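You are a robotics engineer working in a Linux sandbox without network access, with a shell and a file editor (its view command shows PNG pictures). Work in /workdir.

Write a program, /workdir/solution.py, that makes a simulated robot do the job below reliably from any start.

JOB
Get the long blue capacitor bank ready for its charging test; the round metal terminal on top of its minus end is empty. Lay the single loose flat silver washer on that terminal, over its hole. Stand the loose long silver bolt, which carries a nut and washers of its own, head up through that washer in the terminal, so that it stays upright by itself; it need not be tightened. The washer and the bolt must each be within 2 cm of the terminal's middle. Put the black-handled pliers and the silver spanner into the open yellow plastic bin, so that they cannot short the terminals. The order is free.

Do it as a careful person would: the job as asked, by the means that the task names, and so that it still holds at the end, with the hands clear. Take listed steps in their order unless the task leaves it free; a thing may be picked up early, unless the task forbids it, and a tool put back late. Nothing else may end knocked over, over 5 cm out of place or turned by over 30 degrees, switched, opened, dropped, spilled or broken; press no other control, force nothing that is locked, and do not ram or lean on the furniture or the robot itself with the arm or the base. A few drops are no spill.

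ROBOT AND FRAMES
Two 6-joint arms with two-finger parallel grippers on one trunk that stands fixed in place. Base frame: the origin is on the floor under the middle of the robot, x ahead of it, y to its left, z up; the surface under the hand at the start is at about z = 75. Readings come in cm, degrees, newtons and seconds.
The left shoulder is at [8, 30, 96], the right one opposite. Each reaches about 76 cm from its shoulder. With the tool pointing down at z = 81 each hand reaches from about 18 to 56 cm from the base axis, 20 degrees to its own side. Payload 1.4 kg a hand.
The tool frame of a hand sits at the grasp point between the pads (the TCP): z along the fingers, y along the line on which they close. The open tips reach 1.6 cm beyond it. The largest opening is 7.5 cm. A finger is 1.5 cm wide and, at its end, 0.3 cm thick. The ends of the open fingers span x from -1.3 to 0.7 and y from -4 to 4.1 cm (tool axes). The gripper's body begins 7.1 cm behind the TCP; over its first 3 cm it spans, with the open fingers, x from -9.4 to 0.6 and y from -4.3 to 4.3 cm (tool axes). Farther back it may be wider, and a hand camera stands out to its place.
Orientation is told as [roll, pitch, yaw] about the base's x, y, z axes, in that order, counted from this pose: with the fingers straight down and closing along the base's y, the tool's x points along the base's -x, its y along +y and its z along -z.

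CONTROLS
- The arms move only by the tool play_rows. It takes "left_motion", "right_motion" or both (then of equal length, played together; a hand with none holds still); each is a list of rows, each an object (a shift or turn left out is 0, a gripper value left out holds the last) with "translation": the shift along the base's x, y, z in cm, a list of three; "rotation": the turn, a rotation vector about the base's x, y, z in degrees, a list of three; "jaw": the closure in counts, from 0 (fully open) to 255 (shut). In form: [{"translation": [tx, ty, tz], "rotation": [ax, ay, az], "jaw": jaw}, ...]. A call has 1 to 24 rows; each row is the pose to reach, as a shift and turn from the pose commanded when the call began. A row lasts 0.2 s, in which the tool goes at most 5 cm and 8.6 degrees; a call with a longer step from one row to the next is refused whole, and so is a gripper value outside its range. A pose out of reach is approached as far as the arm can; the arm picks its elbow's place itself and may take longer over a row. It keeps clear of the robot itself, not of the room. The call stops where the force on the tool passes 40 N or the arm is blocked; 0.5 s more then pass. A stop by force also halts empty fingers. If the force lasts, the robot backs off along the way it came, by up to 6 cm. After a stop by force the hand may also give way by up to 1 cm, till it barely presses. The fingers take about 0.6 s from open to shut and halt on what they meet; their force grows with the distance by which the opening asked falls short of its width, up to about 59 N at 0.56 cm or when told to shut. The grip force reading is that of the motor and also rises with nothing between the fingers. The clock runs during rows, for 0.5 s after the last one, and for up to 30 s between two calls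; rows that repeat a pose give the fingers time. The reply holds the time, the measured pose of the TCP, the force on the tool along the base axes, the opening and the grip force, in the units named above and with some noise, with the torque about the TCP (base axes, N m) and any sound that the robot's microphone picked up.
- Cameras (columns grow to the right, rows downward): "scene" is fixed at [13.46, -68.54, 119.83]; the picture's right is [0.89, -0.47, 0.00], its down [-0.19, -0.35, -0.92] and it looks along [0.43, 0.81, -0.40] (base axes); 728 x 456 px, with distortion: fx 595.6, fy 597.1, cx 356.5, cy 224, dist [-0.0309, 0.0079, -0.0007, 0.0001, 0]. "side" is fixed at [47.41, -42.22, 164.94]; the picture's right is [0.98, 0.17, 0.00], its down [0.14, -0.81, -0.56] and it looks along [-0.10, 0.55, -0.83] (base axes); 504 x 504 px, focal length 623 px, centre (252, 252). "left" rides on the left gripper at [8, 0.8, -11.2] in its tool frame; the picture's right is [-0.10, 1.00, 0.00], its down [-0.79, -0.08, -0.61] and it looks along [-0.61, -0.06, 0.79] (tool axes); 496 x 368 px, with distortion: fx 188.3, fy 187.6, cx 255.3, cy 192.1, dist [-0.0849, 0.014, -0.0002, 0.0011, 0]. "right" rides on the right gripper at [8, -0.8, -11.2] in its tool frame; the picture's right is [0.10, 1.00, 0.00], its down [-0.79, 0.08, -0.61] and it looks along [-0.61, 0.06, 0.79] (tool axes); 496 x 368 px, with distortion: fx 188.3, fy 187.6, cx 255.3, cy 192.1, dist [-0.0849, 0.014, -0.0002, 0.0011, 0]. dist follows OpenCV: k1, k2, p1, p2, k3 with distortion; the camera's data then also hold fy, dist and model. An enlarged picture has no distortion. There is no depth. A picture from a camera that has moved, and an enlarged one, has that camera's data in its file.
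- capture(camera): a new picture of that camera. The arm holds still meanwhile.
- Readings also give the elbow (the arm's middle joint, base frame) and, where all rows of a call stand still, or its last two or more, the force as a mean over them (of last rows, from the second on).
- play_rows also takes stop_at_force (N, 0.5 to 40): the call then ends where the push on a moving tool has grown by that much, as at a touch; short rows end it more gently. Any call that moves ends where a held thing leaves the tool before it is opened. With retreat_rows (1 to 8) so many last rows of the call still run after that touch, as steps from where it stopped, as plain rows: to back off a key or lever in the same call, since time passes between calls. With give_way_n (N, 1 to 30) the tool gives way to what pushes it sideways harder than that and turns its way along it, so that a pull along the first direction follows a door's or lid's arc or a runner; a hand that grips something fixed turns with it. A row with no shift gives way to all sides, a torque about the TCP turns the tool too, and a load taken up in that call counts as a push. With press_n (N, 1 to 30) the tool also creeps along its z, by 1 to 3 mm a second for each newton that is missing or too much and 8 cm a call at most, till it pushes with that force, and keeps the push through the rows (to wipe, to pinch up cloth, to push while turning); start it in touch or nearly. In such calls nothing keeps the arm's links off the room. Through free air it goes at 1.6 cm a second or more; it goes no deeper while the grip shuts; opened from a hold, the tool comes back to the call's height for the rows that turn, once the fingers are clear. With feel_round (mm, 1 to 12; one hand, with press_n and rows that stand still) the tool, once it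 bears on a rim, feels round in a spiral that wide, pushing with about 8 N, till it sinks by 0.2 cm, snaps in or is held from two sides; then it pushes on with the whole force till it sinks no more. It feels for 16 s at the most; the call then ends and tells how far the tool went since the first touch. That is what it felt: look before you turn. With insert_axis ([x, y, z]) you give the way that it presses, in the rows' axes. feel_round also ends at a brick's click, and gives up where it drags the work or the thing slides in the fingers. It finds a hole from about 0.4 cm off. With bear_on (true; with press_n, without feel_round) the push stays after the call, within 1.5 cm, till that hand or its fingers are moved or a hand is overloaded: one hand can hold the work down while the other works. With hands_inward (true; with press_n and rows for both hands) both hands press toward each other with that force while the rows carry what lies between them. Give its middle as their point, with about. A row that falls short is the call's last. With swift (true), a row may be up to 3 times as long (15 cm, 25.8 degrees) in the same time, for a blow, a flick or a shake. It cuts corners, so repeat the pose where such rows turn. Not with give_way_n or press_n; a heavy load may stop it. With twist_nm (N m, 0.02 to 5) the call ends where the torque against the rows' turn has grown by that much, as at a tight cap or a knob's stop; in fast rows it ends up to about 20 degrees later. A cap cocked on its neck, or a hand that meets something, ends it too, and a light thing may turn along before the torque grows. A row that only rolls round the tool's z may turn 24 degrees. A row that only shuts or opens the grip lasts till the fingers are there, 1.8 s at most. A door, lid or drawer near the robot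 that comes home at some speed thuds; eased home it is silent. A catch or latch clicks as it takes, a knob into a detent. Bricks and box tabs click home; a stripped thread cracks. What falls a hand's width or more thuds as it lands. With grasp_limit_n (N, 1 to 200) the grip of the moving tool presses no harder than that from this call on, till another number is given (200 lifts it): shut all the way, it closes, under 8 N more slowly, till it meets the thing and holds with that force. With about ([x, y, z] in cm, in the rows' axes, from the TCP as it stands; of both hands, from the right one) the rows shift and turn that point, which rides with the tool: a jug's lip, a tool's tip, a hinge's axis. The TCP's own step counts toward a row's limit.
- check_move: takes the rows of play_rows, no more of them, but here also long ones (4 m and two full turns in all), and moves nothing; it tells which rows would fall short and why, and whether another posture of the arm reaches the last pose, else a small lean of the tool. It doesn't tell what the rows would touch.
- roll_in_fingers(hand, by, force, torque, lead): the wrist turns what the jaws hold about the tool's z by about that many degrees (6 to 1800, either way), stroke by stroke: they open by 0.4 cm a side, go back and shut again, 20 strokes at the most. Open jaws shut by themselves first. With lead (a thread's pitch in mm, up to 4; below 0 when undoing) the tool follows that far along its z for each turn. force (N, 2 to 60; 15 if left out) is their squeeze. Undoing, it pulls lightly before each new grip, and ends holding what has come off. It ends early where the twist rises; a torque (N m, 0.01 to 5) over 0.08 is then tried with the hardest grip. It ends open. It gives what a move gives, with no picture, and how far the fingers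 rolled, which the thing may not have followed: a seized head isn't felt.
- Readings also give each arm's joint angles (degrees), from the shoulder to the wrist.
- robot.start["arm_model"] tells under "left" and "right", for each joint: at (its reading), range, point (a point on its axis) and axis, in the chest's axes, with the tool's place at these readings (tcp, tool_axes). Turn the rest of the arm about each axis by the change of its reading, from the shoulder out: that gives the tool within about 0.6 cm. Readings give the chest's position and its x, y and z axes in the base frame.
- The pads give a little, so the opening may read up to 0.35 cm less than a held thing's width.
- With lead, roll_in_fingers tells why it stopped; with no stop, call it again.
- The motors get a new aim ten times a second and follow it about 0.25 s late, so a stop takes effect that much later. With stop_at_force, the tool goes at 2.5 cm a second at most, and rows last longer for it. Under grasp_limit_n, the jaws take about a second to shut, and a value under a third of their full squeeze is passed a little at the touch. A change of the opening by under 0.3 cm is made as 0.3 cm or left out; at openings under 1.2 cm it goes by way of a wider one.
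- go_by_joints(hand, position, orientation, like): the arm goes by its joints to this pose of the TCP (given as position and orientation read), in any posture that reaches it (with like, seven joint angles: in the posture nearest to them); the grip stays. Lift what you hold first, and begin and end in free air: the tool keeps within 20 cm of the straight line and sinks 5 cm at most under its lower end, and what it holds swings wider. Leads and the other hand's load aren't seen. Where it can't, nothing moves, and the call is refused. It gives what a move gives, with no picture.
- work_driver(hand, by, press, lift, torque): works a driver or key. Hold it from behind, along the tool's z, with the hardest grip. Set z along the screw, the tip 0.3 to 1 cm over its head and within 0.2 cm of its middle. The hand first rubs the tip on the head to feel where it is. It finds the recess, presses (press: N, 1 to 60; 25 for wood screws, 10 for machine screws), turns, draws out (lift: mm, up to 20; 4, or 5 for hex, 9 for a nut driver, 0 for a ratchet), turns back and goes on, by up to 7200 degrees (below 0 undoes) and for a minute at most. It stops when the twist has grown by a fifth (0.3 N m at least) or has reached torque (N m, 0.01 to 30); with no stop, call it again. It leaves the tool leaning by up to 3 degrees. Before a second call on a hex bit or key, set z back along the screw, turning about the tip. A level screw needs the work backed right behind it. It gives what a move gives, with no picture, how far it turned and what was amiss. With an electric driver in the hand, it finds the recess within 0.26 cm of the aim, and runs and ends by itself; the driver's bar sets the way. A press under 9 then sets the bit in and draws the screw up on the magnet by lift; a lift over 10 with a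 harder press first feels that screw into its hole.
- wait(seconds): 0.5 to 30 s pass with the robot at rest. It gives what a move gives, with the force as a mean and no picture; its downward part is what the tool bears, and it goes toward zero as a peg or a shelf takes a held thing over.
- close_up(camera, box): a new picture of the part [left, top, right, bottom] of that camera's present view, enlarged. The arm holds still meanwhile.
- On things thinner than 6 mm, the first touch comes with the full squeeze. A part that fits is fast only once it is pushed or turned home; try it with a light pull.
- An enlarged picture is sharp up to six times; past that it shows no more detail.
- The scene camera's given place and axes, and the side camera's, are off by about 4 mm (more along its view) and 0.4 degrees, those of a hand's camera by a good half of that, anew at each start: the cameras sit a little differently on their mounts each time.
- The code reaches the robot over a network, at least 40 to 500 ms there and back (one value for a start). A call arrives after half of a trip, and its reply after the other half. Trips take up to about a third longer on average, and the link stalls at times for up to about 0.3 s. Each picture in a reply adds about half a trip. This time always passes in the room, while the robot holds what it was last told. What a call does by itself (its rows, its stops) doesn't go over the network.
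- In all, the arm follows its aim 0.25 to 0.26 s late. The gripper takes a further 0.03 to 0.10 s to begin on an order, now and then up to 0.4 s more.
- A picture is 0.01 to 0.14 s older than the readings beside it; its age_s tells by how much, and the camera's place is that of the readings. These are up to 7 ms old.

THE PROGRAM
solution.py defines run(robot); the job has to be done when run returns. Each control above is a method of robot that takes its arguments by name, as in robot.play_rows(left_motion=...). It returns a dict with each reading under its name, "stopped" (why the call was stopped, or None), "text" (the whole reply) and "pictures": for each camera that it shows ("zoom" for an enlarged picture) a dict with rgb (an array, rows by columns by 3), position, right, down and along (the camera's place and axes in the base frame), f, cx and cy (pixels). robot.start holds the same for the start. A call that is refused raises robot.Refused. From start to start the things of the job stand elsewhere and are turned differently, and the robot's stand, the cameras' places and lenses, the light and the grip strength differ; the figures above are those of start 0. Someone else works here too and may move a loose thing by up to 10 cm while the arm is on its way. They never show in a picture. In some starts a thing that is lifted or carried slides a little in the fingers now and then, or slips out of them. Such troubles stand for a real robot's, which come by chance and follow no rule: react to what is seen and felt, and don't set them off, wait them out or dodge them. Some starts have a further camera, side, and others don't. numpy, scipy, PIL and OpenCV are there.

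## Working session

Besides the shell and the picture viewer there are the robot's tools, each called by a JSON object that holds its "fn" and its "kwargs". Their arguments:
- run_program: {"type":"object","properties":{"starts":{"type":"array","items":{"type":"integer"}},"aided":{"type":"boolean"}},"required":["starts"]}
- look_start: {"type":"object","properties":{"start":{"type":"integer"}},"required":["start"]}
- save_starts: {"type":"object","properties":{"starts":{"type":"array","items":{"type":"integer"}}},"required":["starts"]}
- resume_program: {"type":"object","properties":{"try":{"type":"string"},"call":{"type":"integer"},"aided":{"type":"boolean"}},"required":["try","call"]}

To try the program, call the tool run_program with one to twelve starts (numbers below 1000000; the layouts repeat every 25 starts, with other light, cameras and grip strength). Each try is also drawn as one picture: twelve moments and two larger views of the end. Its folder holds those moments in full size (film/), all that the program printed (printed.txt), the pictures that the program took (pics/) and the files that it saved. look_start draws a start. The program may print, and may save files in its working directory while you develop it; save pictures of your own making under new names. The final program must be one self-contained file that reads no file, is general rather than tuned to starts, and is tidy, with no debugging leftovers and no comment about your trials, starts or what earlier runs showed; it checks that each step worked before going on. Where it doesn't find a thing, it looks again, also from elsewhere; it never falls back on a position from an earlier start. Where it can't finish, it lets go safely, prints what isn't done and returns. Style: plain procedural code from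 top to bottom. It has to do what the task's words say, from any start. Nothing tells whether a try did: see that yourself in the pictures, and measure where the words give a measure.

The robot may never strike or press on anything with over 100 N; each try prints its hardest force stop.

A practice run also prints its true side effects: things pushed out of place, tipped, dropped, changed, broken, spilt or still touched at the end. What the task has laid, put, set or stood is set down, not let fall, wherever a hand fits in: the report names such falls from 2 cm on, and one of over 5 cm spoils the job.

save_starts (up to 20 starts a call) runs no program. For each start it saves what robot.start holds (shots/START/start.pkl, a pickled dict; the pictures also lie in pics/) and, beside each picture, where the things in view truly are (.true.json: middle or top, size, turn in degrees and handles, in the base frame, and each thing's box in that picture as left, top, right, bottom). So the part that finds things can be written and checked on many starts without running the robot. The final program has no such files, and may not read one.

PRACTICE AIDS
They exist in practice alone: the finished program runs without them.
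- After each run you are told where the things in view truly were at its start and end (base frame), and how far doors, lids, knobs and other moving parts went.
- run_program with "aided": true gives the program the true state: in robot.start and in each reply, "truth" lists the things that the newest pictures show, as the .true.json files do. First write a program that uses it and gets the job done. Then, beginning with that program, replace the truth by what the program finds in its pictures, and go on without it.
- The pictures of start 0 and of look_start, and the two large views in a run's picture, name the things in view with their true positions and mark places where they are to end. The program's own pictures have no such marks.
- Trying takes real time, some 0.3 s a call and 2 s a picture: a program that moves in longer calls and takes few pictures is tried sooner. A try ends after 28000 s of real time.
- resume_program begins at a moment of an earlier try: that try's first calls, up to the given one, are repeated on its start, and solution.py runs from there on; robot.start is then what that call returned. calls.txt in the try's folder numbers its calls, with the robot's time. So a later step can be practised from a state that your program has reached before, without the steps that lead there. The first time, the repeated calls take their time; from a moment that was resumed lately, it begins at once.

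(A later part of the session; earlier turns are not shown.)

```bash
cd /workdir && ls && wc -l src/*.py && cat src/a_head.py src/b_arm.py src/c_cam.py
```

```text
dev
layouts.py
mk.sh
pics
runs
shots
solution.py
src
src_old1
src_old2
src_old3
src_old4
start0
tools
  114 src/a_head.py
  236 src/b_arm.py
  187 src/c_cam.py
   88 src/d_fit.py
  111 src/e_things.py
   91 src/f_find.py
  138 src/g_plan.py
   61 src/h_room.py
  143 src/i_see.py
  298 src/j_steps.py
   11 src/z_run.py
 1478 total
"""Washer and bolt onto the bank's empty terminal; pliers and spanner into the bin.

Lengths are in cm and angles in degrees. A pose is a pair (position, rotation matrix), or a
pair of arrays of them. Poses are true ones, in the base frame, unless they are called "read".
"""
from contextlib import suppress
from types import SimpleNamespace

import cv2
import numpy as np
from scipy.optimize import least_squares
from scipy.spatial.transform import Rotation

UP = np.array([0.0, 0.0, 1.0])
TOOL_DOWN = np.diag([-1.0, 1.0, -1.0])
JOINTS = [0, 1, 3, 4, 5, 6]                                 # the third reading is a dummy
JOINT_LAG = np.array([0.17, 0.6, 0.35, 0.4, 0.3, 0.3])      # how far friction holds a joint back
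JOINT_STIFFNESS = np.array([140, 140, 140, 17, 17, 17])     # N cm for each degree
FULL_OPENING = 7.5
TIP = np.array([0.48, 0.0, 1.6])                            # the fingertips' corner toward the camera, tool frame
BENCH = 75.0
CRUISE = 101.0                                              # at this height a hand and its load clear everything
WASHER_HEIGHT = 0.25
TERMINAL = np.array([16.8, 0.0, 14.3])                      # from the middle of the bank's foot


class Failed(Exception):
    """A step could not be done."""


class NoWay(Failed):
    """No pose was found for something; nothing has moved."""


class Slipped(Failed):
    """A thing is not, or no longer, in the fingers."""


# ---------------------------------------------------------------- geometry

def turn(vector):
    return cv2.Rodrigues(np.radians(np.asarray(vector, float)))[0]


def turn_vector(rotation):
    return Rotation.from_matrix(rotation).as_rotvec(degrees=True)


def stacked(*parts):
    return np.stack(np.broadcast_arrays(*parts), axis=-1).astype(float)


def swung(yaw, pitch=0.0, roll=0.0):
    return Rotation.from_euler("ZYX", stacked(yaw, -pitch, roll), degrees=True).as_matrix()


def attitude(yaw, pitch=0.0, roll=0.0):
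    """Tool rotation; with pitch the fingers lean from straight down toward the heading yaw."""
    return swung(yaw, pitch, roll) @ TOOL_DOWN


def heading(yaw):
    return np.array([np.cos(np.radians(yaw)), np.sin(np.radians(yaw)), 0.0])


def bearing(vector):
    return np.degrees(np.arctan2(vector[1], vector[0]))


def unit(vector):
    return vector / np.linalg.norm(vector, axis=-1, keepdims=True)


def nearest_rotation(columns):
    u, _, v = np.linalg.svd(np.array(columns, float).T)
    return u @ v


def compose(outer, inner):
    return outer[0] + (outer[1] @ inner[0][..., None])[..., 0], outer[1] @ inner[1]


def invert(pose):
    back = pose[1].swapaxes(-1, -2)
    return -(back @ pose[0][..., None])[..., 0], back


def placed(pose, points):
    return pose[0][..., None, :] + np.asarray(points, float) @ pose[1].swapaxes(-1, -2)


def by_tip(point, rotation):
    """The tool pose that has the fingertips at a point."""
    return point - rotation @ TIP, rotation


def lifted(pose, rise):
    return pose[0] + rise * UP, pose[1]


def turned(pose, centre, angle):
    """The pose turned about the plumb line through a centre."""
    rotation = swung(angle)
    return centre + (pose[0] - centre) @ rotation.T, rotation @ pose[1]


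def between(start, end, step, swing):
    """Poses from start (left out) to end on a straight line."""
    shift, vector = end[0] - start[0], turn_vector(end[1] @ start[1].T)
    count = int(max(np.linalg.norm(shift) / step, np.linalg.norm(vector) / swing)) + 1
    return [(start[0] + shift * k / count, turn(vector * k / count) @ start[1])
            for k in range(1, count + 1)]


# ---------------------------------------------------------------- arms

def make_hand(robot, name):
    start = robot.start
    model = start["arm_model"][name]
    chest, axes = np.array(start["chest position"]), nearest_rotation(start["chest axes"])
    hand = SimpleNamespace(
        robot=robot, name=name, side=1 if name == "left" else -1, reading=start,
        home=np.array(model["at"])[JOINTS], limits=np.array(model["range"])[JOINTS],
        pivots=np.array(model["point"])[JOINTS] @ axes.T + chest,
        axes=unit(np.array(model["axis"])[JOINTS] @ axes.T),
        tcp=axes @ model["tcp"] + chest, tool=axes @ nearest_rotation(model["tool_axes"]),
        zeros=np.zeros(6), offsets=np.zeros(6), sag=np.zeros(6), base_shift=np.zeros(3),
        mount_shift=np.zeros(3), mount_turn=np.eye(3), load=None)
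    wrist = hand.pivots[5] + hand.axes[5] * ((hand.pivots[4] - hand.pivots[5]) @ hand.axes[5])
    hand.wrist = hand.tool.T @ (wrist - hand.tcp)
    hand.links = np.linalg.norm(np.diff([*hand.pivots[1:4], wrist], axis=0), axis=1)
    hand.zeros = hand.home - inverse(hand, (hand.tcp, hand.tool))
    hand.limits[2, 0] = hand.zeros[2] + 12                  # short of a straight elbow
    hand.aim = position, rotation = read_pose(hand)
    picture = start["pictures"][name]
    hand.lens = {key: picture[key] for key in ("f", "fy", "cx", "cy", "dist")}
    hand.frame = picture["rgb"].shape[1::-1]
    hand.camera = (rotation.T @ (picture["position"] - position), rotation.T @ picture_axes(picture))
    return hand


def read_pose(hand):
    angles = hand.reading[hand.name + "_orientation"]
    return (np.array(hand.reading[hand.name + "_position"], float),
            Rotation.from_euler("xyz", angles, degrees=True).as_matrix() @ TOOL_DOWN)


def read_joints(hand):
    return np.array(hand.reading[hand.name + "_joint angles"])[JOINTS]


def opening(hand):
    return hand.reading[hand.name + "_width"]


def forward(hand, joints):
    """Tool pose, and each joint's pivot and axis, at these joint angles."""
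    rotation, shift, pivots, axes = np.eye(3), np.zeros(3), [], []
    for pivot, axis, angle in zip(hand.pivots, hand.axes, joints - hand.home):
        pivots.append(rotation @ pivot + shift)
        axes.append(rotation @ axis)
        rotation = rotation @ turn(axis * angle)
        shift = pivots[-1] - rotation @ pivot
    return rotation @ hand.tcp + shift, rotation @ hand.tool, np.array(pivots), np.array(axes)


def inverse(hand, pose):
    """Joint angles for a pose, whatever their limits."""
    position, rotation = pose
    upper, fore, short = hand.links
    x, y, z = np.moveaxis(position + rotation @ hand.wrist - hand.pivots[0], -1, 0)
    swing = np.arctan2(y, x)
    outward, across = ((rotation[..., :2, :] * stacked(np.cos(angle), np.sin(angle))[..., None]).sum(-2)
                       for angle in (swing, swing + np.pi / 2))
    lean = np.arctan2(outward[..., 2], -rotation[..., 2, 2])
    shoulder = hand.pivots[1] - hand.pivots[0]
    out = np.hypot(x, y) - np.hypot(*shoulder[:2]) - short * np.sin(lean)
    up = z - shoulder[2] + short * np.cos(lean)
    bend = np.arccos(np.clip((out ** 2 + up ** 2 - upper ** 2 - fore ** 2) / (2 * upper * fore), -1, 1))
    lift = np.arctan2(out, up) - np.arctan2(fore * np.sin(bend), upper + fore * np.cos(bend))
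    return hand.zeros + np.degrees(stacked(
        -hand.side * swing, lift, bend, -lean - lift - bend,
        hand.side * np.arcsin(across[..., 2]), -hand.side * np.arctan2(across[..., 0], across[..., 1])))


def pose_error(hand, joints):
    """Shift and turn from the read pose of the tool to its true pose at these joint readings."""
    position, rotation, pivots, axes = forward(hand, joints)
    hand_weight = position + rotation @ [-4.4, 0, -14]
    load = np.cross(hand_weight - pivots, axes)[:, 2] / 40
    true_position, true_rotation = forward(hand, joints + hand.offsets + hand.sag * load)[:2]
    return true_position + hand.base_shift - position, true_rotation @ rotation.T


def to_true(hand, pose, joints):
    shift, rotation = pose_error(hand, joints)
    return pose[0] + shift, rotation @ pose[1]


def rough_joints(hand, pose):
    """The joint readings, within a degree, at which the tool truly has a pose."""
    return inverse(hand, (pose[0] - hand.base_shift, pose[1])) - hand.offsets


def to_read(hand, pose):
    """The read pose at which the tool truly has this pose."""
    joints = rough_joints(hand, pose)
    for _ in range(2):
        shift, rotation = pose_error(hand, joints)
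        read = (pose[0] - shift, rotation.T @ pose[1])
        joints = inverse(hand, read)
    return read


def reach_margin(hand, pose):
    """Degrees left to the nearest joint limit at a pose; negative where it is out of reach.

    The last degrees of a straightening elbow add little reach, so they count for less.
    """
    joints = rough_joints(hand, pose)
    return np.minimum((joints - hand.limits[:, 0]) / [1, 1, 3, 1, 1, 1], hand.limits[:, 1] - joints).min(-1)


def raised(hand, pose, rise):
    """The pose higher up, leaned away from the shoulder as far as wrist and elbow need it there."""
    position = pose[0] + rise * UP
    across = unit(np.cross(position - hand.pivots[0], UP))
    lean = np.zeros_like(across[..., :1])
    for step in (16, 16, 8, 4, 2, 1, 0.5, 0):
        rotation = Rotation.from_rotvec(across * (lean + step), degrees=True).as_matrix() @ pose[1]
        joints = rough_joints(hand, (position, rotation))
        short = (joints[..., 3:4] > hand.limits[3, 1] - 5) | (joints[..., 2:3] < hand.limits[2, 0] + 8)
        lean += step * short
    return position, rotation


def tool_pose(hand):
    return to_true(hand, read_pose(hand), read_joints(hand))


def aimed_pose(hand):
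    return to_true(hand, hand.aim, inverse(hand, hand.aim))


def hold_here(hand):
    """Makes the pose that the arm has got to its aim."""
    hand.aim, name = read_pose(hand), hand.name
    with suppress(hand.robot.Refused):
        hand.reading = hand.robot.go_by_joints(
            hand=name, position=hand.reading[name + "_position"], orientation=hand.reading[name + "_orientation"],
            like=hand.reading[name + "_joint angles"])


def play(hand, poses, jaw=None, **options):
    """Sends read poses as rows."""
    for first in range(0, len(poses), 24):
        rows = [{"translation": (position - hand.aim[0]).tolist(),
                 "rotation": turn_vector(rotation @ hand.aim[1].T).tolist(),
                 **({} if jaw is None else {"jaw": jaw})}
                for position, rotation in poses[first:first + 24]]
        try:
            hand.reading = hand.robot.play_rows(**{hand.name + "_motion": rows}, **options)
        except hand.robot.Refused as reason:
            raise Failed(f"a move of the {hand.name} arm was refused: {reason}")
        reason = hand.reading["stopped"]
        if reason:
            hand.aim = read_pose(hand)
            raise (Slipped if "left the tool" in reason else Failed)(reason)
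        if "out of reach" in hand.reading["text"]:
            hold_here(hand)
            raise Failed(f"the {hand.name} arm fell short of a pose")
        hand.aim = poses[first + len(rows) - 1]


def move(hand, *waypoints, step=3.0):
    """Goes on straight lines through true poses. In slow moves each joint is led by as much as it lags."""
    poses = [hand.aim]
    for waypoint in waypoints:
        if reach_margin(hand, waypoint) < -1:
            raise NoWay(f"a pose is out of the {hand.name} arm's reach")
        poses += between(poses[-1], to_read(hand, waypoint), step, min(7.0, 4 * step))
    rows = poses[1:]
    if step <= 1:
        joints = np.array([inverse(hand, pose) for pose in poses])
        leads = JOINT_LAG * np.clip(np.diff(joints, axis=0) / (0.07 * step), -1, 1)
        rows = [forward(hand, angles)[:2] for angles in joints[1:] + leads]
        rows += rows[-1:]
    play(hand, rows + poses[-1:])


def climb(hand, pose, height):
    """Poses from this one straight up to a height."""
    rise = max(height - pose[0][2], 0)
    return [pose] + [raised(hand, pose, part) for part in np.linspace(0, rise, int(np.ceil(rise / 2.5)) + 1)[1:]]


def travel(hand, goal, height=CRUISE, step=3.0):
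    """Goes up to a height, across by the joints, and down to the goal."""
    up, down = climb(hand, aimed_pose(hand), height), climb(hand, goal, height)[::-1]
    across = [forward(hand, joints)[:2] for joints in np.linspace(inverse(hand, up[-1]), inverse(hand, down[0]), 6)]
    across = [raised(hand, pose, max(height - pose[0][2], 0)) for pose in across[1:-1]]
    move(hand, *up[1:], *across, *down, step=step)


def come_to_rest(hand):
    for _ in range(8):
        before = read_pose(hand)[0]
        hand.reading = hand.robot.wait(seconds=0.5)
        if np.linalg.norm(read_pose(hand)[0] - before) < 0.04:
            return


def settle(hand, pose, point=TIP, tolerance=(0.06, 0.12), tries=6):
    """Goes to a pose and nudges the joints past their friction till a point of the tool is in its place.

    The tolerances are sideways and in height. Returns what is left of the way.
    """
    move(hand, pose, step=1.0)
    read, push, before = hand.aim, JOINT_LAG, None
    goal = inverse(hand, read)
    for attempt in range(tries + 1):
        position, rotation = read_pose(hand)
        left = read[0] + read[1] @ point - position - rotation @ point
        if attempt == tries or (np.hypot(*left[:2]) < tolerance[0] and abs(left[2]) < tolerance[1]):
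            return left
        behind = goal - inverse(hand, (position, rotation))
        if attempt:
            stuck = (behind * before > 0) & (np.abs(behind) > 0.08)
            push = np.clip(push * np.where(stuck, 1.2, 0.85), 0.6 * JOINT_LAG, 2 * JOINT_LAG)
        before = behind
        beyond = forward(hand, goal + np.sign(behind) * push * (np.abs(behind) > 0.08))[:2]
        play(hand, between(read, beyond, 1.0, 3.0) + [beyond, read])


def bear_down(hand, force):
    """Leans the fingertips on what they touch. The joints are bent so that nothing pushes sideways."""
    joints = inverse(hand, hand.aim)
    position, rotation, pivots, axes = forward(hand, joints)
    levers = np.cross(position + rotation @ TIP - pivots, axes)[:, 2]
    with suppress(Slipped):
        play(hand, between(hand.aim, forward(hand, joints + force * levers / JOINT_STIFFNESS)[:2], 0.5, 1.0))


def set_jaw(hand, width, force=200):
    """Opens or shuts the fingers to a width, pressing no harder than the force."""
    jaw = int(round(255 * (1 - width / FULL_OPENING)))
    play(hand, [hand.aim] * 4, jaw=jaw, grasp_limit_n=force)
    return opening(hand)


# ---------------------------------------------------------------- cameras

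def picture_axes(picture):
    return nearest_rotation([picture["right"], picture["down"], picture["along"]])


def make_view(picture):
    return SimpleNamespace(
        rgb=picture["rgb"], position=np.array(picture["position"], float), axes=picture_axes(picture),
        focal=np.array([picture["f"], picture.get("fy", picture["f"])]),
        centre=np.array([picture["cx"], picture["cy"]]) - 0.5, dist=np.array(picture.get("dist", np.zeros(5))),
        hand=None)


def camera_pose(hand, tool):
    mount = TIP + hand.mount_turn @ (hand.camera[0] + hand.mount_shift - TIP)
    return tool[0] + tool[1] @ mount, tool[1] @ hand.mount_turn @ hand.camera[1]


def place_view(view):
    """Gives a hand camera's view the true poses of the tool and of the camera."""
    view.tool = to_true(view.hand, view.read, view.joints)
    view.position, view.axes = camera_pose(view.hand, view.tool)


def hand_view(hand, picture):
    view = make_view(picture)
    rotation = view.axes @ hand.camera[1].T
    view.hand, view.joints, view.opening = hand, read_joints(hand), opening(hand)
    view.read = (view.position - rotation @ hand.camera[0], rotation)
    place_view(view)
    return view


def look(hand, target=None, radius=0.0):
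    """A picture from the hand's camera: the whole view, or enlarged to a radius round a target."""
    come_to_rest(hand)
    if target is None:
        return hand_view(hand, hand.robot.capture(camera=hand.name)["pictures"][hand.name])
    position, axes = camera_pose(hand, tool_pose(hand))
    whole = SimpleNamespace(
        position=position, axes=axes, focal=np.array([hand.lens["f"], hand.lens["fy"]]),
        centre=np.array([hand.lens["cx"], hand.lens["cy"]]), dist=np.array(hand.lens["dist"]))
    frame = np.array(hand.frame, float)
    height = hand.lens["f"] * radius / np.linalg.norm(target - whole.position)
    half = frame / frame[1] * np.clip(height, frame[1] / 12, frame[1] / 2.05)
    middle = np.clip(project(whole, target), half, frame - half)
    box = [int(round(edge)) for edge in (*(middle - half), *(middle + half))]
    return hand_view(hand, hand.robot.close_up(camera=hand.name, box=box)["pictures"]["zoom"])


def project(view, points):
    """Pixels of points; those behind the camera or far outside its view land far off the picture."""
    local = (points - view.position) @ view.axes
    plane = local[..., :2] / np.maximum(local[..., 2:], 1e-3)
    if view.dist.any():
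        k1, k2, p1, p2 = view.dist[:4]
        plane = np.clip(plane, -3, 3)
        x, y = plane[..., 0], plane[..., 1]
        r2 = x * x + y * y
        gain = 1 + k1 * r2 + k2 * r2 * r2
        plane = np.stack([x * gain + 2 * p1 * x * y + p2 * (r2 + 2 * x * x),
                          y * gain + 2 * p2 * x * y + p1 * (r2 + 2 * y * y)], axis=-1)
    return np.clip(plane * view.focal + view.centre, -9999, 9999)


def sight_lines(view, pixels):
    """Directions of pixels in the camera's own axes, scaled to a depth of one."""
    plane = (np.asarray(pixels, float).reshape(-1, 1, 2) - view.centre) / view.focal
    plane = cv2.undistortPointsIter(plane, np.eye(3), view.dist, None, None, (3, 30, 1e-9))
    return np.c_[plane.reshape(-1, 2), np.ones(len(plane))]


def at_height(view, pixels, height):
    lines = sight_lines(view, pixels) @ view.axes.T
    return view.position + lines * (height - view.position[2]) / lines[:, 2:]


# ---------------------------------------------------------------- calibration

# Finger sections in the tool frame: z, x of the edge away from the camera, thickness.
FINGER = np.array([[1.6, -0.62, 0.3], [0.2, -1.8, 0.55], [-1.8, -3.6, 1.2], [-3.7, -5.8, 1.9], [-5.5, -9.2, 2.6]])


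def own_hand_mask(view):
    """255 where a hand camera sees the room, 0 where it sees its own gripper."""
    mask = np.full(view.rgb.shape[:2], 255, np.uint8)
    if view.hand is None:
        return mask
    parts = [[(x, y, z) for x in (-9.4, 0.6) for y in (-6.0, 6.0) for z in (-6.3, -10.5)],
             [(x, y, z) for x in (-7.5, -1.0) for y in (-3.5, 3.5) for z in (-10.0, -17.0)]]
    for side in (-1, 1):
        corners = [[(x, side * (view.opening / 2 + y), z) for x in (back, TIP[0] + 0.04) for y in (-0.04, thick + 0.05)]
                   for z, back, thick in FINGER + [0.04, 0, 0]]
        parts += [upper + lower for upper, lower in zip(corners, corners[1:])]
    for part in parts:
        pixels = project(view, view.tool[0] + np.array(part) @ view.tool[1].T)
        cv2.fillConvexPoly(mask, cv2.convexHull(np.int32(pixels)), 0)
    return cv2.erode(mask, np.ones((5, 5), np.uint8))


def feature_matches(views):
    """Rows of: both views' numbers, both sight lines, and the match's uncertainty in pixels."""
    sift, features, rows = cv2.SIFT_create(contrastThreshold=0.02, enable_precise_upscale=True), [], []
    for view in views:
        grey = (255 * (cv2.cvtColor(view.rgb, cv2.COLOR_RGB2GRAY) / 255) ** 0.6).astype(np.uint8)
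        points, words = sift.detectAndCompute(grey, own_hand_mask(view))
        features.append((sight_lines(view, [point.pt for point in points]),
                         np.sqrt(words / words.sum(1, keepdims=True)), np.array([point.size for point in points])))
    for i, (lines_i, words_i, sizes_i) in enumerate(features):
        for j, (lines_j, words_j, sizes_j) in enumerate(features[:i]):
            likeness = words_i @ words_j.T
            best, ranked = likeness.argmax(1), np.sort(likeness, axis=1)
            clear = 1 - ranked[:, -1] < 0.5 * (1 - ranked[:, -2])
            a = np.flatnonzero(clear & (likeness.argmax(0)[best] == np.arange(len(best))))
            if len(a) >= 12:
                b = best[a]
                rows.append(np.c_[[i] * len(a), [j] * len(a), lines_i[a], lines_j[b],
                                  0.3 + 0.025 * (sizes_i[a] + sizes_j[b])])
    return np.vstack(rows) if rows else np.zeros((0, 9))


def calibrate(hands, views):
    """Finds the joint offsets, sag and camera mounts with which the views' sight lines meet."""
    matches = feature_matches(views)
    first, second = matches[:, 0].astype(int), matches[:, 1].astype(int)

    def apply(values):
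        for hand, own in zip(hands, values.reshape(len(hands), -1)):
            hand.offsets = own[:6] * [0.5, 0.7, 0.8, 3, 3, 3]
            hand.sag = np.r_[0, [0.42, 0.78, 2.3, 1.6] + own[6:10] * [0.15, 0.3, 0.5, 0.4], 0]
            hand.mount_turn = turn(0.2 * own[10:13])
            hand.base_shift = np.zeros(3)
            hand.base_shift = 0.25 * own[13:16] - pose_error(hand, hand.home)[0]
        for view in views:
            place_view(view)

    def misses(values):
        apply(values)
        positions, axes = np.array([view.position for view in views]), np.array([view.axes for view in views])
        a = np.einsum("nij,nj->ni", axes[first], matches[:, 2:5])
        b = np.einsum("nij,nj->ni", axes[second], matches[:, 5:8])
        base = positions[second] - positions[first]
        across_a, across_b = np.cross(base, a), np.cross(base, b)
        spread = np.sqrt((across_a ** 2).sum(1) + (across_b ** 2).sum(1))
        return (across_a * b).sum(1) / spread * views[0].focal[0] / matches[:, 8]

    def residuals(values, scale):
        miss = misses(values)
        return np.r_[np.sign(miss) * scale * np.sqrt(np.log1p((miss / scale) ** 2)) / 2, values]

    values = np.zeros(16 * len(hands))
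    for scale, tolerance in ((10, 1e-2), (3, 1e-3), (1, 1e-5)):
        values = least_squares(residuals, values, args=(scale,), ftol=tolerance).x
    met = np.abs(misses(values)) < 1.5
    owner = np.array([hands.index(view.hand) for view in views])
    return [int((met & (owner[first] == k) & (owner[second] == k)).sum()) for k in range(len(hands))]


# Survey poses of the left hand (x, y, z, yaw, pitch, roll); the right hand's are mirrored.
SURVEY = [(30, 30, 100, 0, 0, 0), (30, 19, 100, -10, 0, 0), (27, 7, 100, -25, 3, 0), (32, 12, 100, -55, 8, 0),
          (37, 19, 101, -30, 14, 10), (44, 18, 99, -15, 36, 0), (43, 7, 102, -15, 26, -8), (37, 9, 100, 18, 15, 0),
          (32, 14, 100, 45, 8, 0), (26, 22, 98, 12, 14, 0)]


def survey(hand, rise):
    """Pictures of the bench from many sides. On the way, measures where the camera sits on the hand."""
    side, views, tips = hand.side, [], []
    for number, (x, y, z, yaw, pitch, roll) in enumerate(SURVEY):
        pose = np.array([x, side * y, z], float), attitude(side * yaw, pitch, side * roll)
        move(hand, raised(hand, pose, rise), step=4.0)
        views.append(look(hand))
        if number in (2, 5, 6):
            tips.append(look(hand, views[-1].tool[0], 4.0))
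    shift, share = fit_outline(tips, fingertip_outline, np.zeros(3), [0.25] * 3, lambda view: np.ones(view.rgb.shape[:2]))
    if share < 0.4:
        raise Failed(f"the {hand.name} camera does not show the fingertips")
    hand.mount_shift = hand.mount_shift + shift
    park(hand)
    return views


def park(hand):
    travel(hand, (np.array([28.0, hand.side * 32, CRUISE]), attitude(0, 10)), step=4.0)
    set_jaw(hand, FULL_OPENING)
```

```bash
cd /workdir && cat src/d_fit.py src/e_things.py src/f_find.py
```

```text
# ---------------------------------------------------------------- outlines

def edge_field(rgb, blur=1.2):
    """For each pixel, how clear an edge is there, as a vector at twice the angle of its normal."""
    shade = cv2.GaussianBlur(np.sqrt(rgb.astype(np.float32) + 4), (0, 0), blur)
    dx, dy = cv2.Sobel(shade, cv2.CV_32F, 1, 0), cv2.Sobel(shade, cv2.CV_32F, 0, 1)
    field = np.dstack([(dx * dx - dy * dy).sum(2), 2 * (dx * dy).sum(2)])
    strength = np.sqrt(np.linalg.norm(field, axis=2)) + 1e-4
    ridge = cv2.morphologyEx(strength, cv2.MORPH_TOPHAT, np.ones((9, 9), np.uint8)) + 1e-4
    peak = cv2.dilate(ridge, np.ones((5, 5), np.uint8))
    grain = max(np.percentile(strength, 40), 0.15)
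    return field * ((ridge / strength) ** 2 / (peak * np.hypot(peak, 8 * grain)))[..., None]


def strokes(*lines):
    """The short strokes, as pairs of points, that make up some lines of points."""
    return np.concatenate([np.stack([line[:-1], line[1:]], axis=1) for line in lines])


def polyline(corners, counts):
    corners = np.array(corners, float)
    return np.vstack([np.linspace(a, b, count, endpoint=False)
                      for a, b, count in zip(corners, corners[1:], np.resize(counts, len(corners) - 1))] + [corners[-1:]])


def arc(view, centre, axis, radius, start=-180, end=180):
    """Part of a circle; its angles count from the side that faces the camera."""
    across = unit(np.cross(axis, view.position - centre))
    angles = np.radians(np.linspace(start, end, (end - start) // 8 + 1))[:, None]
    return centre + radius * (np.cos(angles) * np.cross(across, axis) + np.sin(angles) * across)


def flanks(view, start, end, radius, count):
    """The two lines that bound a rod in a view."""
    across = radius * unit(np.cross(end - start, view.position - start))
    return [np.linspace(start, end, count) + side * across for side in (-1, 1)]


def outline_pixels(view, outline):
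    """Middles of an outline's strokes in a view, and their normals in the form of an edge field.

    Strokes that look very short there count for less.
    """
    ends = project(view, outline)
    x, y = (ends[:, 1] - ends[:, 0] + 1e-6).T
    weights = np.minimum(np.hypot(x, y), 8)
    return ends.mean(1), np.c_[y * y - x * x, -2 * x * y] * (weights / weights.mean() / (x * x + y * y))[:, None]


def sample(field, pixels):
    return cv2.remap(field, np.float32(pixels), None, cv2.INTER_LINEAR)


def fit_outline(views, outline, start, spread, window=own_hand_mask):
    """Searches round the start for the values with which outline(values, view) lies on the views' edges.

    Only edges inside window(view) count. Returns the values, and the share of the outline there that finds an edge.
    """
    random = np.random.default_rng(0)
    masks = [np.float32(window(view) > 0) for view in views]
    fields = [edge_field(view.rgb) * mask[..., None] for view, mask in zip(views, masks)]
    start, steps = np.array(start, float), np.diag(np.array(spread, float))
    crowd, leader = random.normal(size=(12000, len(start))), np.zeros(len(start))
    for blur in (3.0, 2.5, 2.0, 1.5, 1.0, 0.7, 0.4, 0.2):
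        scores, stiffness = -0.001 * (crowd ** 2).sum(1), 4 * np.eye(len(start))
        for view, field in zip(views, fields):
            values = start + leader @ steps
            pixels, normals = outline_pixels(view, outline(values, view))
            slopes = np.array([project(view, outline(values + step / 10, view)).mean(1) - pixels for step in steps]) * 10
            soft = cv2.GaussianBlur(field, (0, 0), blur) * np.hypot(1, blur / 1.2) if blur > 0.8 else field
            found = sample(soft, pixels + np.tensordot(crowd - leader, slopes, 1))
            scores += found.reshape(len(crowd), -1) @ normals.ravel() / len(pixels) / len(views)
            angles = np.arctan2(normals[:, 1], normals[:, 0]) / 2
            across = slopes[..., 0] * np.cos(angles) + slopes[..., 1] * np.sin(angles)
            stiffness += across @ across.T / len(pixels) / len(views) / blur ** 2
        best = crowd[np.argsort(-scores)[:30]]
        leader = best[0]
        crowd = np.repeat(best, 80, axis=0)
        crowd += random.multivariate_normal(0 * leader, np.linalg.inv(stiffness), len(crowd))
        crowd[::80] = best
    values, found, seen = start + np.median(best, axis=0) @ steps, 0, 0
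    for view, field, mask in zip(views, fields, masks):
        pixels, normals = outline_pixels(view, outline(values, view))
        found += (sample(field, pixels[None])[0] * normals).sum()
        seen += max(sample(mask, pixels[None])[0] @ np.hypot(*normals.T), len(pixels) / 3)
    return values, found / seen


# ---------------------------------------------------------------- things

def fingertip_outline(shift, view):
    lines = [polyline([(0.47, 0.31, 1.45), (0.48, 0.53, 0.2)], 16), polyline([(0.48, 0.12, 1.6), (0.48, 0.23, 1.6)], 6),
             polyline([(0.2, 0.01, 1.58), (-0.62, 0.01, 1.6), (-1.38, 0.0, 0.7)], 8)]
    lines = [(line + [0, view.opening / 2, 0]) * [1, side, 1] for line in lines for side in (-1, 1)]
    return view.tool[0] + (strokes(*lines) - shift) @ view.tool[1].T


# A thing's place is given by seven values: its origin, the two slopes of its upright axis, its heading
# and its state: by how much the pliers' handles are pressed together, or 1 for a spanner on its back.

def values_pose(values):
    axis = unit(np.r_[values[3:5], 1.0])
    ahead = unit(np.cross(heading(values[5] + 90), axis))
    return values[:3], np.c_[ahead, np.cross(axis, ahead), axis]


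def pose_values(pose, state):
    position, rotation = pose
    return np.r_[position, rotation[:2, 2] / rotation[2, 2], bearing(rotation[:, 0]), state]


def mirrored(*lines):
    return [line * [1, side, 1] for line in lines for side in (-1, 1)]


def washer_outline(values, view):
    """The origin is the middle of its top face."""
    top, axis = values[:3], values_pose(values)[1][:, 2]
    rounded, low = top - 0.025 * axis, top - WASHER_HEIGHT * axis
    return strokes(arc(view, top, axis, 1.174, 88, 272), arc(view, rounded, axis, 1.171, -72, 72),
                   arc(view, low, axis, 1.187, -88, 88), arc(view, top, axis, 0.613, -88, 88),
                   arc(view, rounded, axis, 0.626, 112, 248), arc(view, low, axis, 0.616, 132, 228))


def terminal_outline(values, view):
    """The origin is the mouth of its hole."""
    top, axis = values[:3], values_pose(values)[1][:, 2]
    return strokes(arc(view, top, axis, 1.033, -96, 96), arc(view, top, axis, 1.04, 96, 264),
                   arc(view, top - 0.062 * axis, axis, 1.101, -96, 96),
                   arc(view, top, axis, 0.41, -88, 88), arc(view, top, axis, 0.4, 92, 268))


def hole_outline(mouth, view):
    return strokes(arc(view, mouth, UP, 0.4))


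def washer_window(top, view):
    """Where a view shows what lies under the hole of a level washer."""
    masks = [cv2.fillConvexPoly(np.zeros(view.rgb.shape[:2], np.uint8), np.int32(project(view, rim).round()), 1)
             for rim in (arc(view, top - depth * UP, UP, 0.56) for depth in (0, WASHER_HEIGHT))]
    return masks[0] & masks[1]


def bolt_outline(values, view):
    """The origin is its tip. The outline has its big washer, its shank, its flange and its head."""
    tip, axis = values[:3], values_pose(values)[1][:, 2]
    return strokes(arc(view, tip + 0.92 * axis, axis, 1.36, -136, 136), arc(view, tip + 0.66 * axis, axis, 1.36, -48, 48),
                   *flanks(view, tip + 2.4 * axis, tip + 4.8 * axis, 0.38, 12),
                   arc(view, tip + 6.16 * axis, axis, 0.88, -96, 96), arc(view, tip + 6.7 * axis, axis, 0.66, 120, 240))


# The bolt's own frame in that of the fallen bolt, which rests on its big washer and its flange.
LYING = np.array([3.44, 0.0, 0.31]), turn([0, -95.2, 0])


def fallen_bolt_outline(values, view):
    """The origin is midway between its big washer and its flange; it heads toward its tip."""
    tip, rotation = compose(values_pose(values), LYING)
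    axis = rotation[:, 2]
    rods = [(0.05, 0.55, 0.38, 4), (1.3, 1.85, 0.7, 4), (2.1, 5.8, 0.38, 22), (6.3, 6.75, 0.68, 4)]
    discs = [(0.66, 1.36, 160), (0.92, 1.36, 104), (6.1, 0.88, 96), (6.75, 0.66, 88)]
    return strokes(*(line for start, end, *size in rods for line in flanks(view, tip + start * axis, tip + end * axis, *size)),
                   *(arc(view, tip + along * axis, axis, radius, -angle, angle) for along, radius, angle in discs))


def ring(x, z, radius, start=-180, end=180):
    return np.array([[x, 0, z] + radius * heading(angle) for angle in range(start, end + 1, 15)])


PLIERS_HALF = strokes(
    polyline([(4.85, -0.5, 0.22), (4.2, -0.82, 0.22), (3.2, -1.12, 0.23), (1.75, -1.26, 0.38), (0.6, -1.23, 0.44)], 4),
    polyline([(-0.7, 1.2, 0.25), (-1.8, 1.12, 0.35), (-2.85, 1.51, 0.07), (-3.7, 1.9, 0.03), (-5.7, 2.61, 0.08),
              (-7.7, 3.08, 0.08), (-9.2, 3.2, 0), (-10.7, 3.13, -0.08), (-11.37, 2.73, -0.2), (-11.47, 2.12, -0.1),
              (-10.7, 1.82, -0.13), (-9.2, 1.96, 0), (-7.7, 1.85, 0.09), (-5.7, 1.39, 0), (-3.7, 0.78, -0.15),
              (-3.05, 0.6, 0), (-1.25, 0.29, 0.2)], 4), ring(0, 0.5, 1.15, 90, 180), ring(0, 0.5, 0.5, 0, 180))
SPANNER_LINES = strokes(
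    *mirrored(polyline([(-6.2, 0.66, 0), (-4.5, 0.58, 0), (0, 0.6, 0), (3, 0.68, 0), (4.7, 0.72, 0), (6, 0.89, 0)], 6)),
    ring(-7.55, 0.37, 1.02), ring(-7.55, 0.37, 0.72), ring(7.42, 0.1, 1.45, 75, 300) + [0, 0.18, 0],
    polyline([(8.3, 1.12, 0.1), (6.98, 0.8, 0.1), (6.85, 0, 0.1), (7.3, -0.56, 0.1), (8.65, -0.18, 0.1)], [5, 3, 3, 5]))
BIN_LINES = strokes(*mirrored(
    polyline([(11.5, 0, 6.9), (11.5, 6, 6.9), (11.5, 6, 12.5), (11.5, 7.2, 12.5), (-11.5, 7.2, 12.5), (-11.5, 0, 12.5)],
             [8, 8, 2, 24, 8]),
    polyline([(11.2, 0, 0), (11.2, 6.9, 0), (-11.2, 6.9, 0), (-11.2, 0, 0)], [4, 12, 4])))


def pliers_outline(values, view):
    """The origin is their pivot; they head toward their jaws."""
    return placed(values_pose(values), np.concatenate(mirrored(PLIERS_HALF @ turn([0, 0, values[6] / 2]).T)))


def spanner_outline(values, view):
    """The origin is the middle of its shank; it heads toward its open end."""
    face = 1 - 2 * values[6]
    return placed(values_pose(values), SPANNER_LINES * [1, face, face])


def bin_outline(values, view):
    """The origin is the middle of its foot; it heads toward its low front."""
    return placed(values_pose(values), BIN_LINES)


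# ---------------------------------------------------------------- searching the bench

PLAN_CORNER, PLAN_SIZE = np.array([16.0, -50.0]), (58, 115)     # the part of the bench that is searched


def plan_pixels(view, height, scale):
    """Where the cells of a plan of the bench, at a height, lie in a view."""
    cells = np.moveaxis(np.mgrid[:PLAN_SIZE[0] + 1, :PLAN_SIZE[1] + 1], 0, -1) + PLAN_CORNER
    pixels = np.float32(project(view, np.dstack([cells, np.full(cells.shape[:2], height)])))
    rows, columns = np.float32(np.mgrid[:PLAN_SIZE[0] * scale, :PLAN_SIZE[1] * scale] / scale)
    return cv2.remap(pixels, columns, rows, cv2.INTER_LINEAR)


def yellow(rgb):
    red, green, blue = np.moveaxis(cv2.blur(rgb, (3, 3)) + 2.0, -1, 0)
    return (blue < 0.5 * green) & (green > 0.4 * red + 1.2 * np.minimum(blue, 0.2 * red)) & (green < 1.15 * red)


def blue(rgb):
    red, green, blue = np.moveaxis(cv2.blur(rgb, (3, 3)) + 2.0, -1, 0)
    return (blue > 1.3 * red) & (blue > 1.15 * green)


def footprint(views, colour, size):
    """The likeliest place of an upright block of a colour and size, as (score, values)."""
    layers = [np.dstack([colour(view.rgb) * own_hand_mask(view), own_hand_mask(view)]) for view in views]
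    solid = 1.0
    for level in np.linspace(1.0, size[2] - 1.0, 4):
        votes = sum(sample(layer, plan_pixels(view, BENCH + level, 2)) / 255 for view, layer in zip(views, layers))
        solid = np.minimum(solid, votes[..., 0] / (votes[..., 1] + 0.5))
    cells, places = np.moveaxis(np.mgrid[-46:47, -46:47], 0, -1) / 2, []
    for angle in range(0, 180, 2):
        outside = (np.abs(cells @ turn([0, 0, angle])[:2, :2]) - np.array(size[:2]) / 2).max(2)
        body, margin = np.clip(0.5 - 2 * outside, 0, 1), (outside > 0.5) & (outside < 3)
        scores = cv2.filter2D(solid ** 2, -1, body / body.sum() - margin / margin.sum(), borderType=cv2.BORDER_REPLICATE)
        cell = np.unravel_index(scores.argmax(), scores.shape)
        places.append((scores[cell], np.r_[np.array(cell) / 2 + PLAN_CORNER, BENCH, 0, 0, angle, 0]))
    return max(places, key=lambda place: place[0])


def plan_edges(views, height, scale):
    """The edges that the views agree on in a level plane."""
    total, weights = 0, 0.5
    for view in views:
        pixels = plan_pixels(view, height, scale)
        weight = sample(np.float32(cv2.erode(own_hand_mask(view), None, borderValue=0) > 0), pixels)
        detail = np.abs(np.linalg.det(np.stack(np.gradient(pixels, axis=(0, 1)), axis=-1)))
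        weight *= np.minimum(detail, 1.5)
        if height < BENCH + 3:
            weight *= 1 - sample(np.float32(yellow(view.rgb) | blue(view.rgb)), pixels)
        total = total + edge_field(sample(view.rgb, pixels), 0.8) * weight[..., None]
        weights = weights + weight
    return cv2.GaussianBlur(total / weights[..., None], (0, 0), 0.8)


def search(views, thing, floor, near=None, scale=6):
    """The likeliest places, the best first, of a thing that rests at the height of a floor, maybe near a spot."""
    if not views:
        return []
    overhead = SimpleNamespace(position=np.array([-300.0, 0.0, 1000.0]))
    fields, best, best_heading = {}, -1, 0
    for angle in thing.headings:
        lines = thing.outline(np.array([0, 0, thing.height, 0, 0, angle, 0], float), overhead)
        lines = lines[np.abs(unit(lines[:, 0] - lines[:, 1])[:, 2]) < 0.35]
        x, y = (lines[:, 1, :2] - lines[:, 0, :2]).T
        normals = np.c_[x * x - y * y, -2 * x * y] / np.hypot(x, y)[:, None]
        levels, scores = np.round(lines[:, 0, 2] / 3), 0
        for level in set(levels):
            own = levels == level
            if level not in fields:
                field = plan_edges(views, floor + lines[own, :, 2].mean(), scale)
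                fields[level] = *cv2.split(field), (field ** 2).sum(2)
            half = int(np.abs(lines[own, :, :2]).max() * scale) + scale
            stencil = np.zeros((2 * half + 1, 2 * half + 1, 3), np.float32)
            cells = np.rint(np.linspace(*lines[own, :, :2].swapaxes(0, 1), 9)[1::2] * scale).astype(int) + half
            np.add.at(stencil[..., :2], (cells[..., 0], cells[..., 1]), normals[own] / 4)
            stencil[..., 2] = cv2.dilate(np.float32(stencil.any(2)), cv2.getStructuringElement(cv2.MORPH_ELLIPSE, (9, 9)))
            sums = [cv2.filter2D(fields[level][k], -1, stencil[..., k]) for k in range(3)]
            scores += (sums[0] + sums[1]) / np.sqrt(sums[2] / stencil[..., 2].sum() + 0.05 ** 2)
        scores /= np.hypot(x, y).sum()
        best_heading, best = np.where(scores > best, angle, best_heading), np.maximum(scores, best)
    if near is not None:
        away = np.moveaxis(np.indices(best.shape), 0, -1) / scale + PLAN_CORNER - near[:2]
        best = best * np.exp(-(away ** 2).sum(2) / 30 ** 2)
    peaks = np.argwhere(best == cv2.dilate(best, np.ones((2 * scale + 1,) * 2, np.uint8)))
    return [np.r_[np.array(cell) / scale + PLAN_CORNER, floor + thing.height, 0, 0, best_heading[cell], 0]
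            for cell in sorted(map(tuple, peaks), key=lambda cell: -best[cell])[:16]]
```

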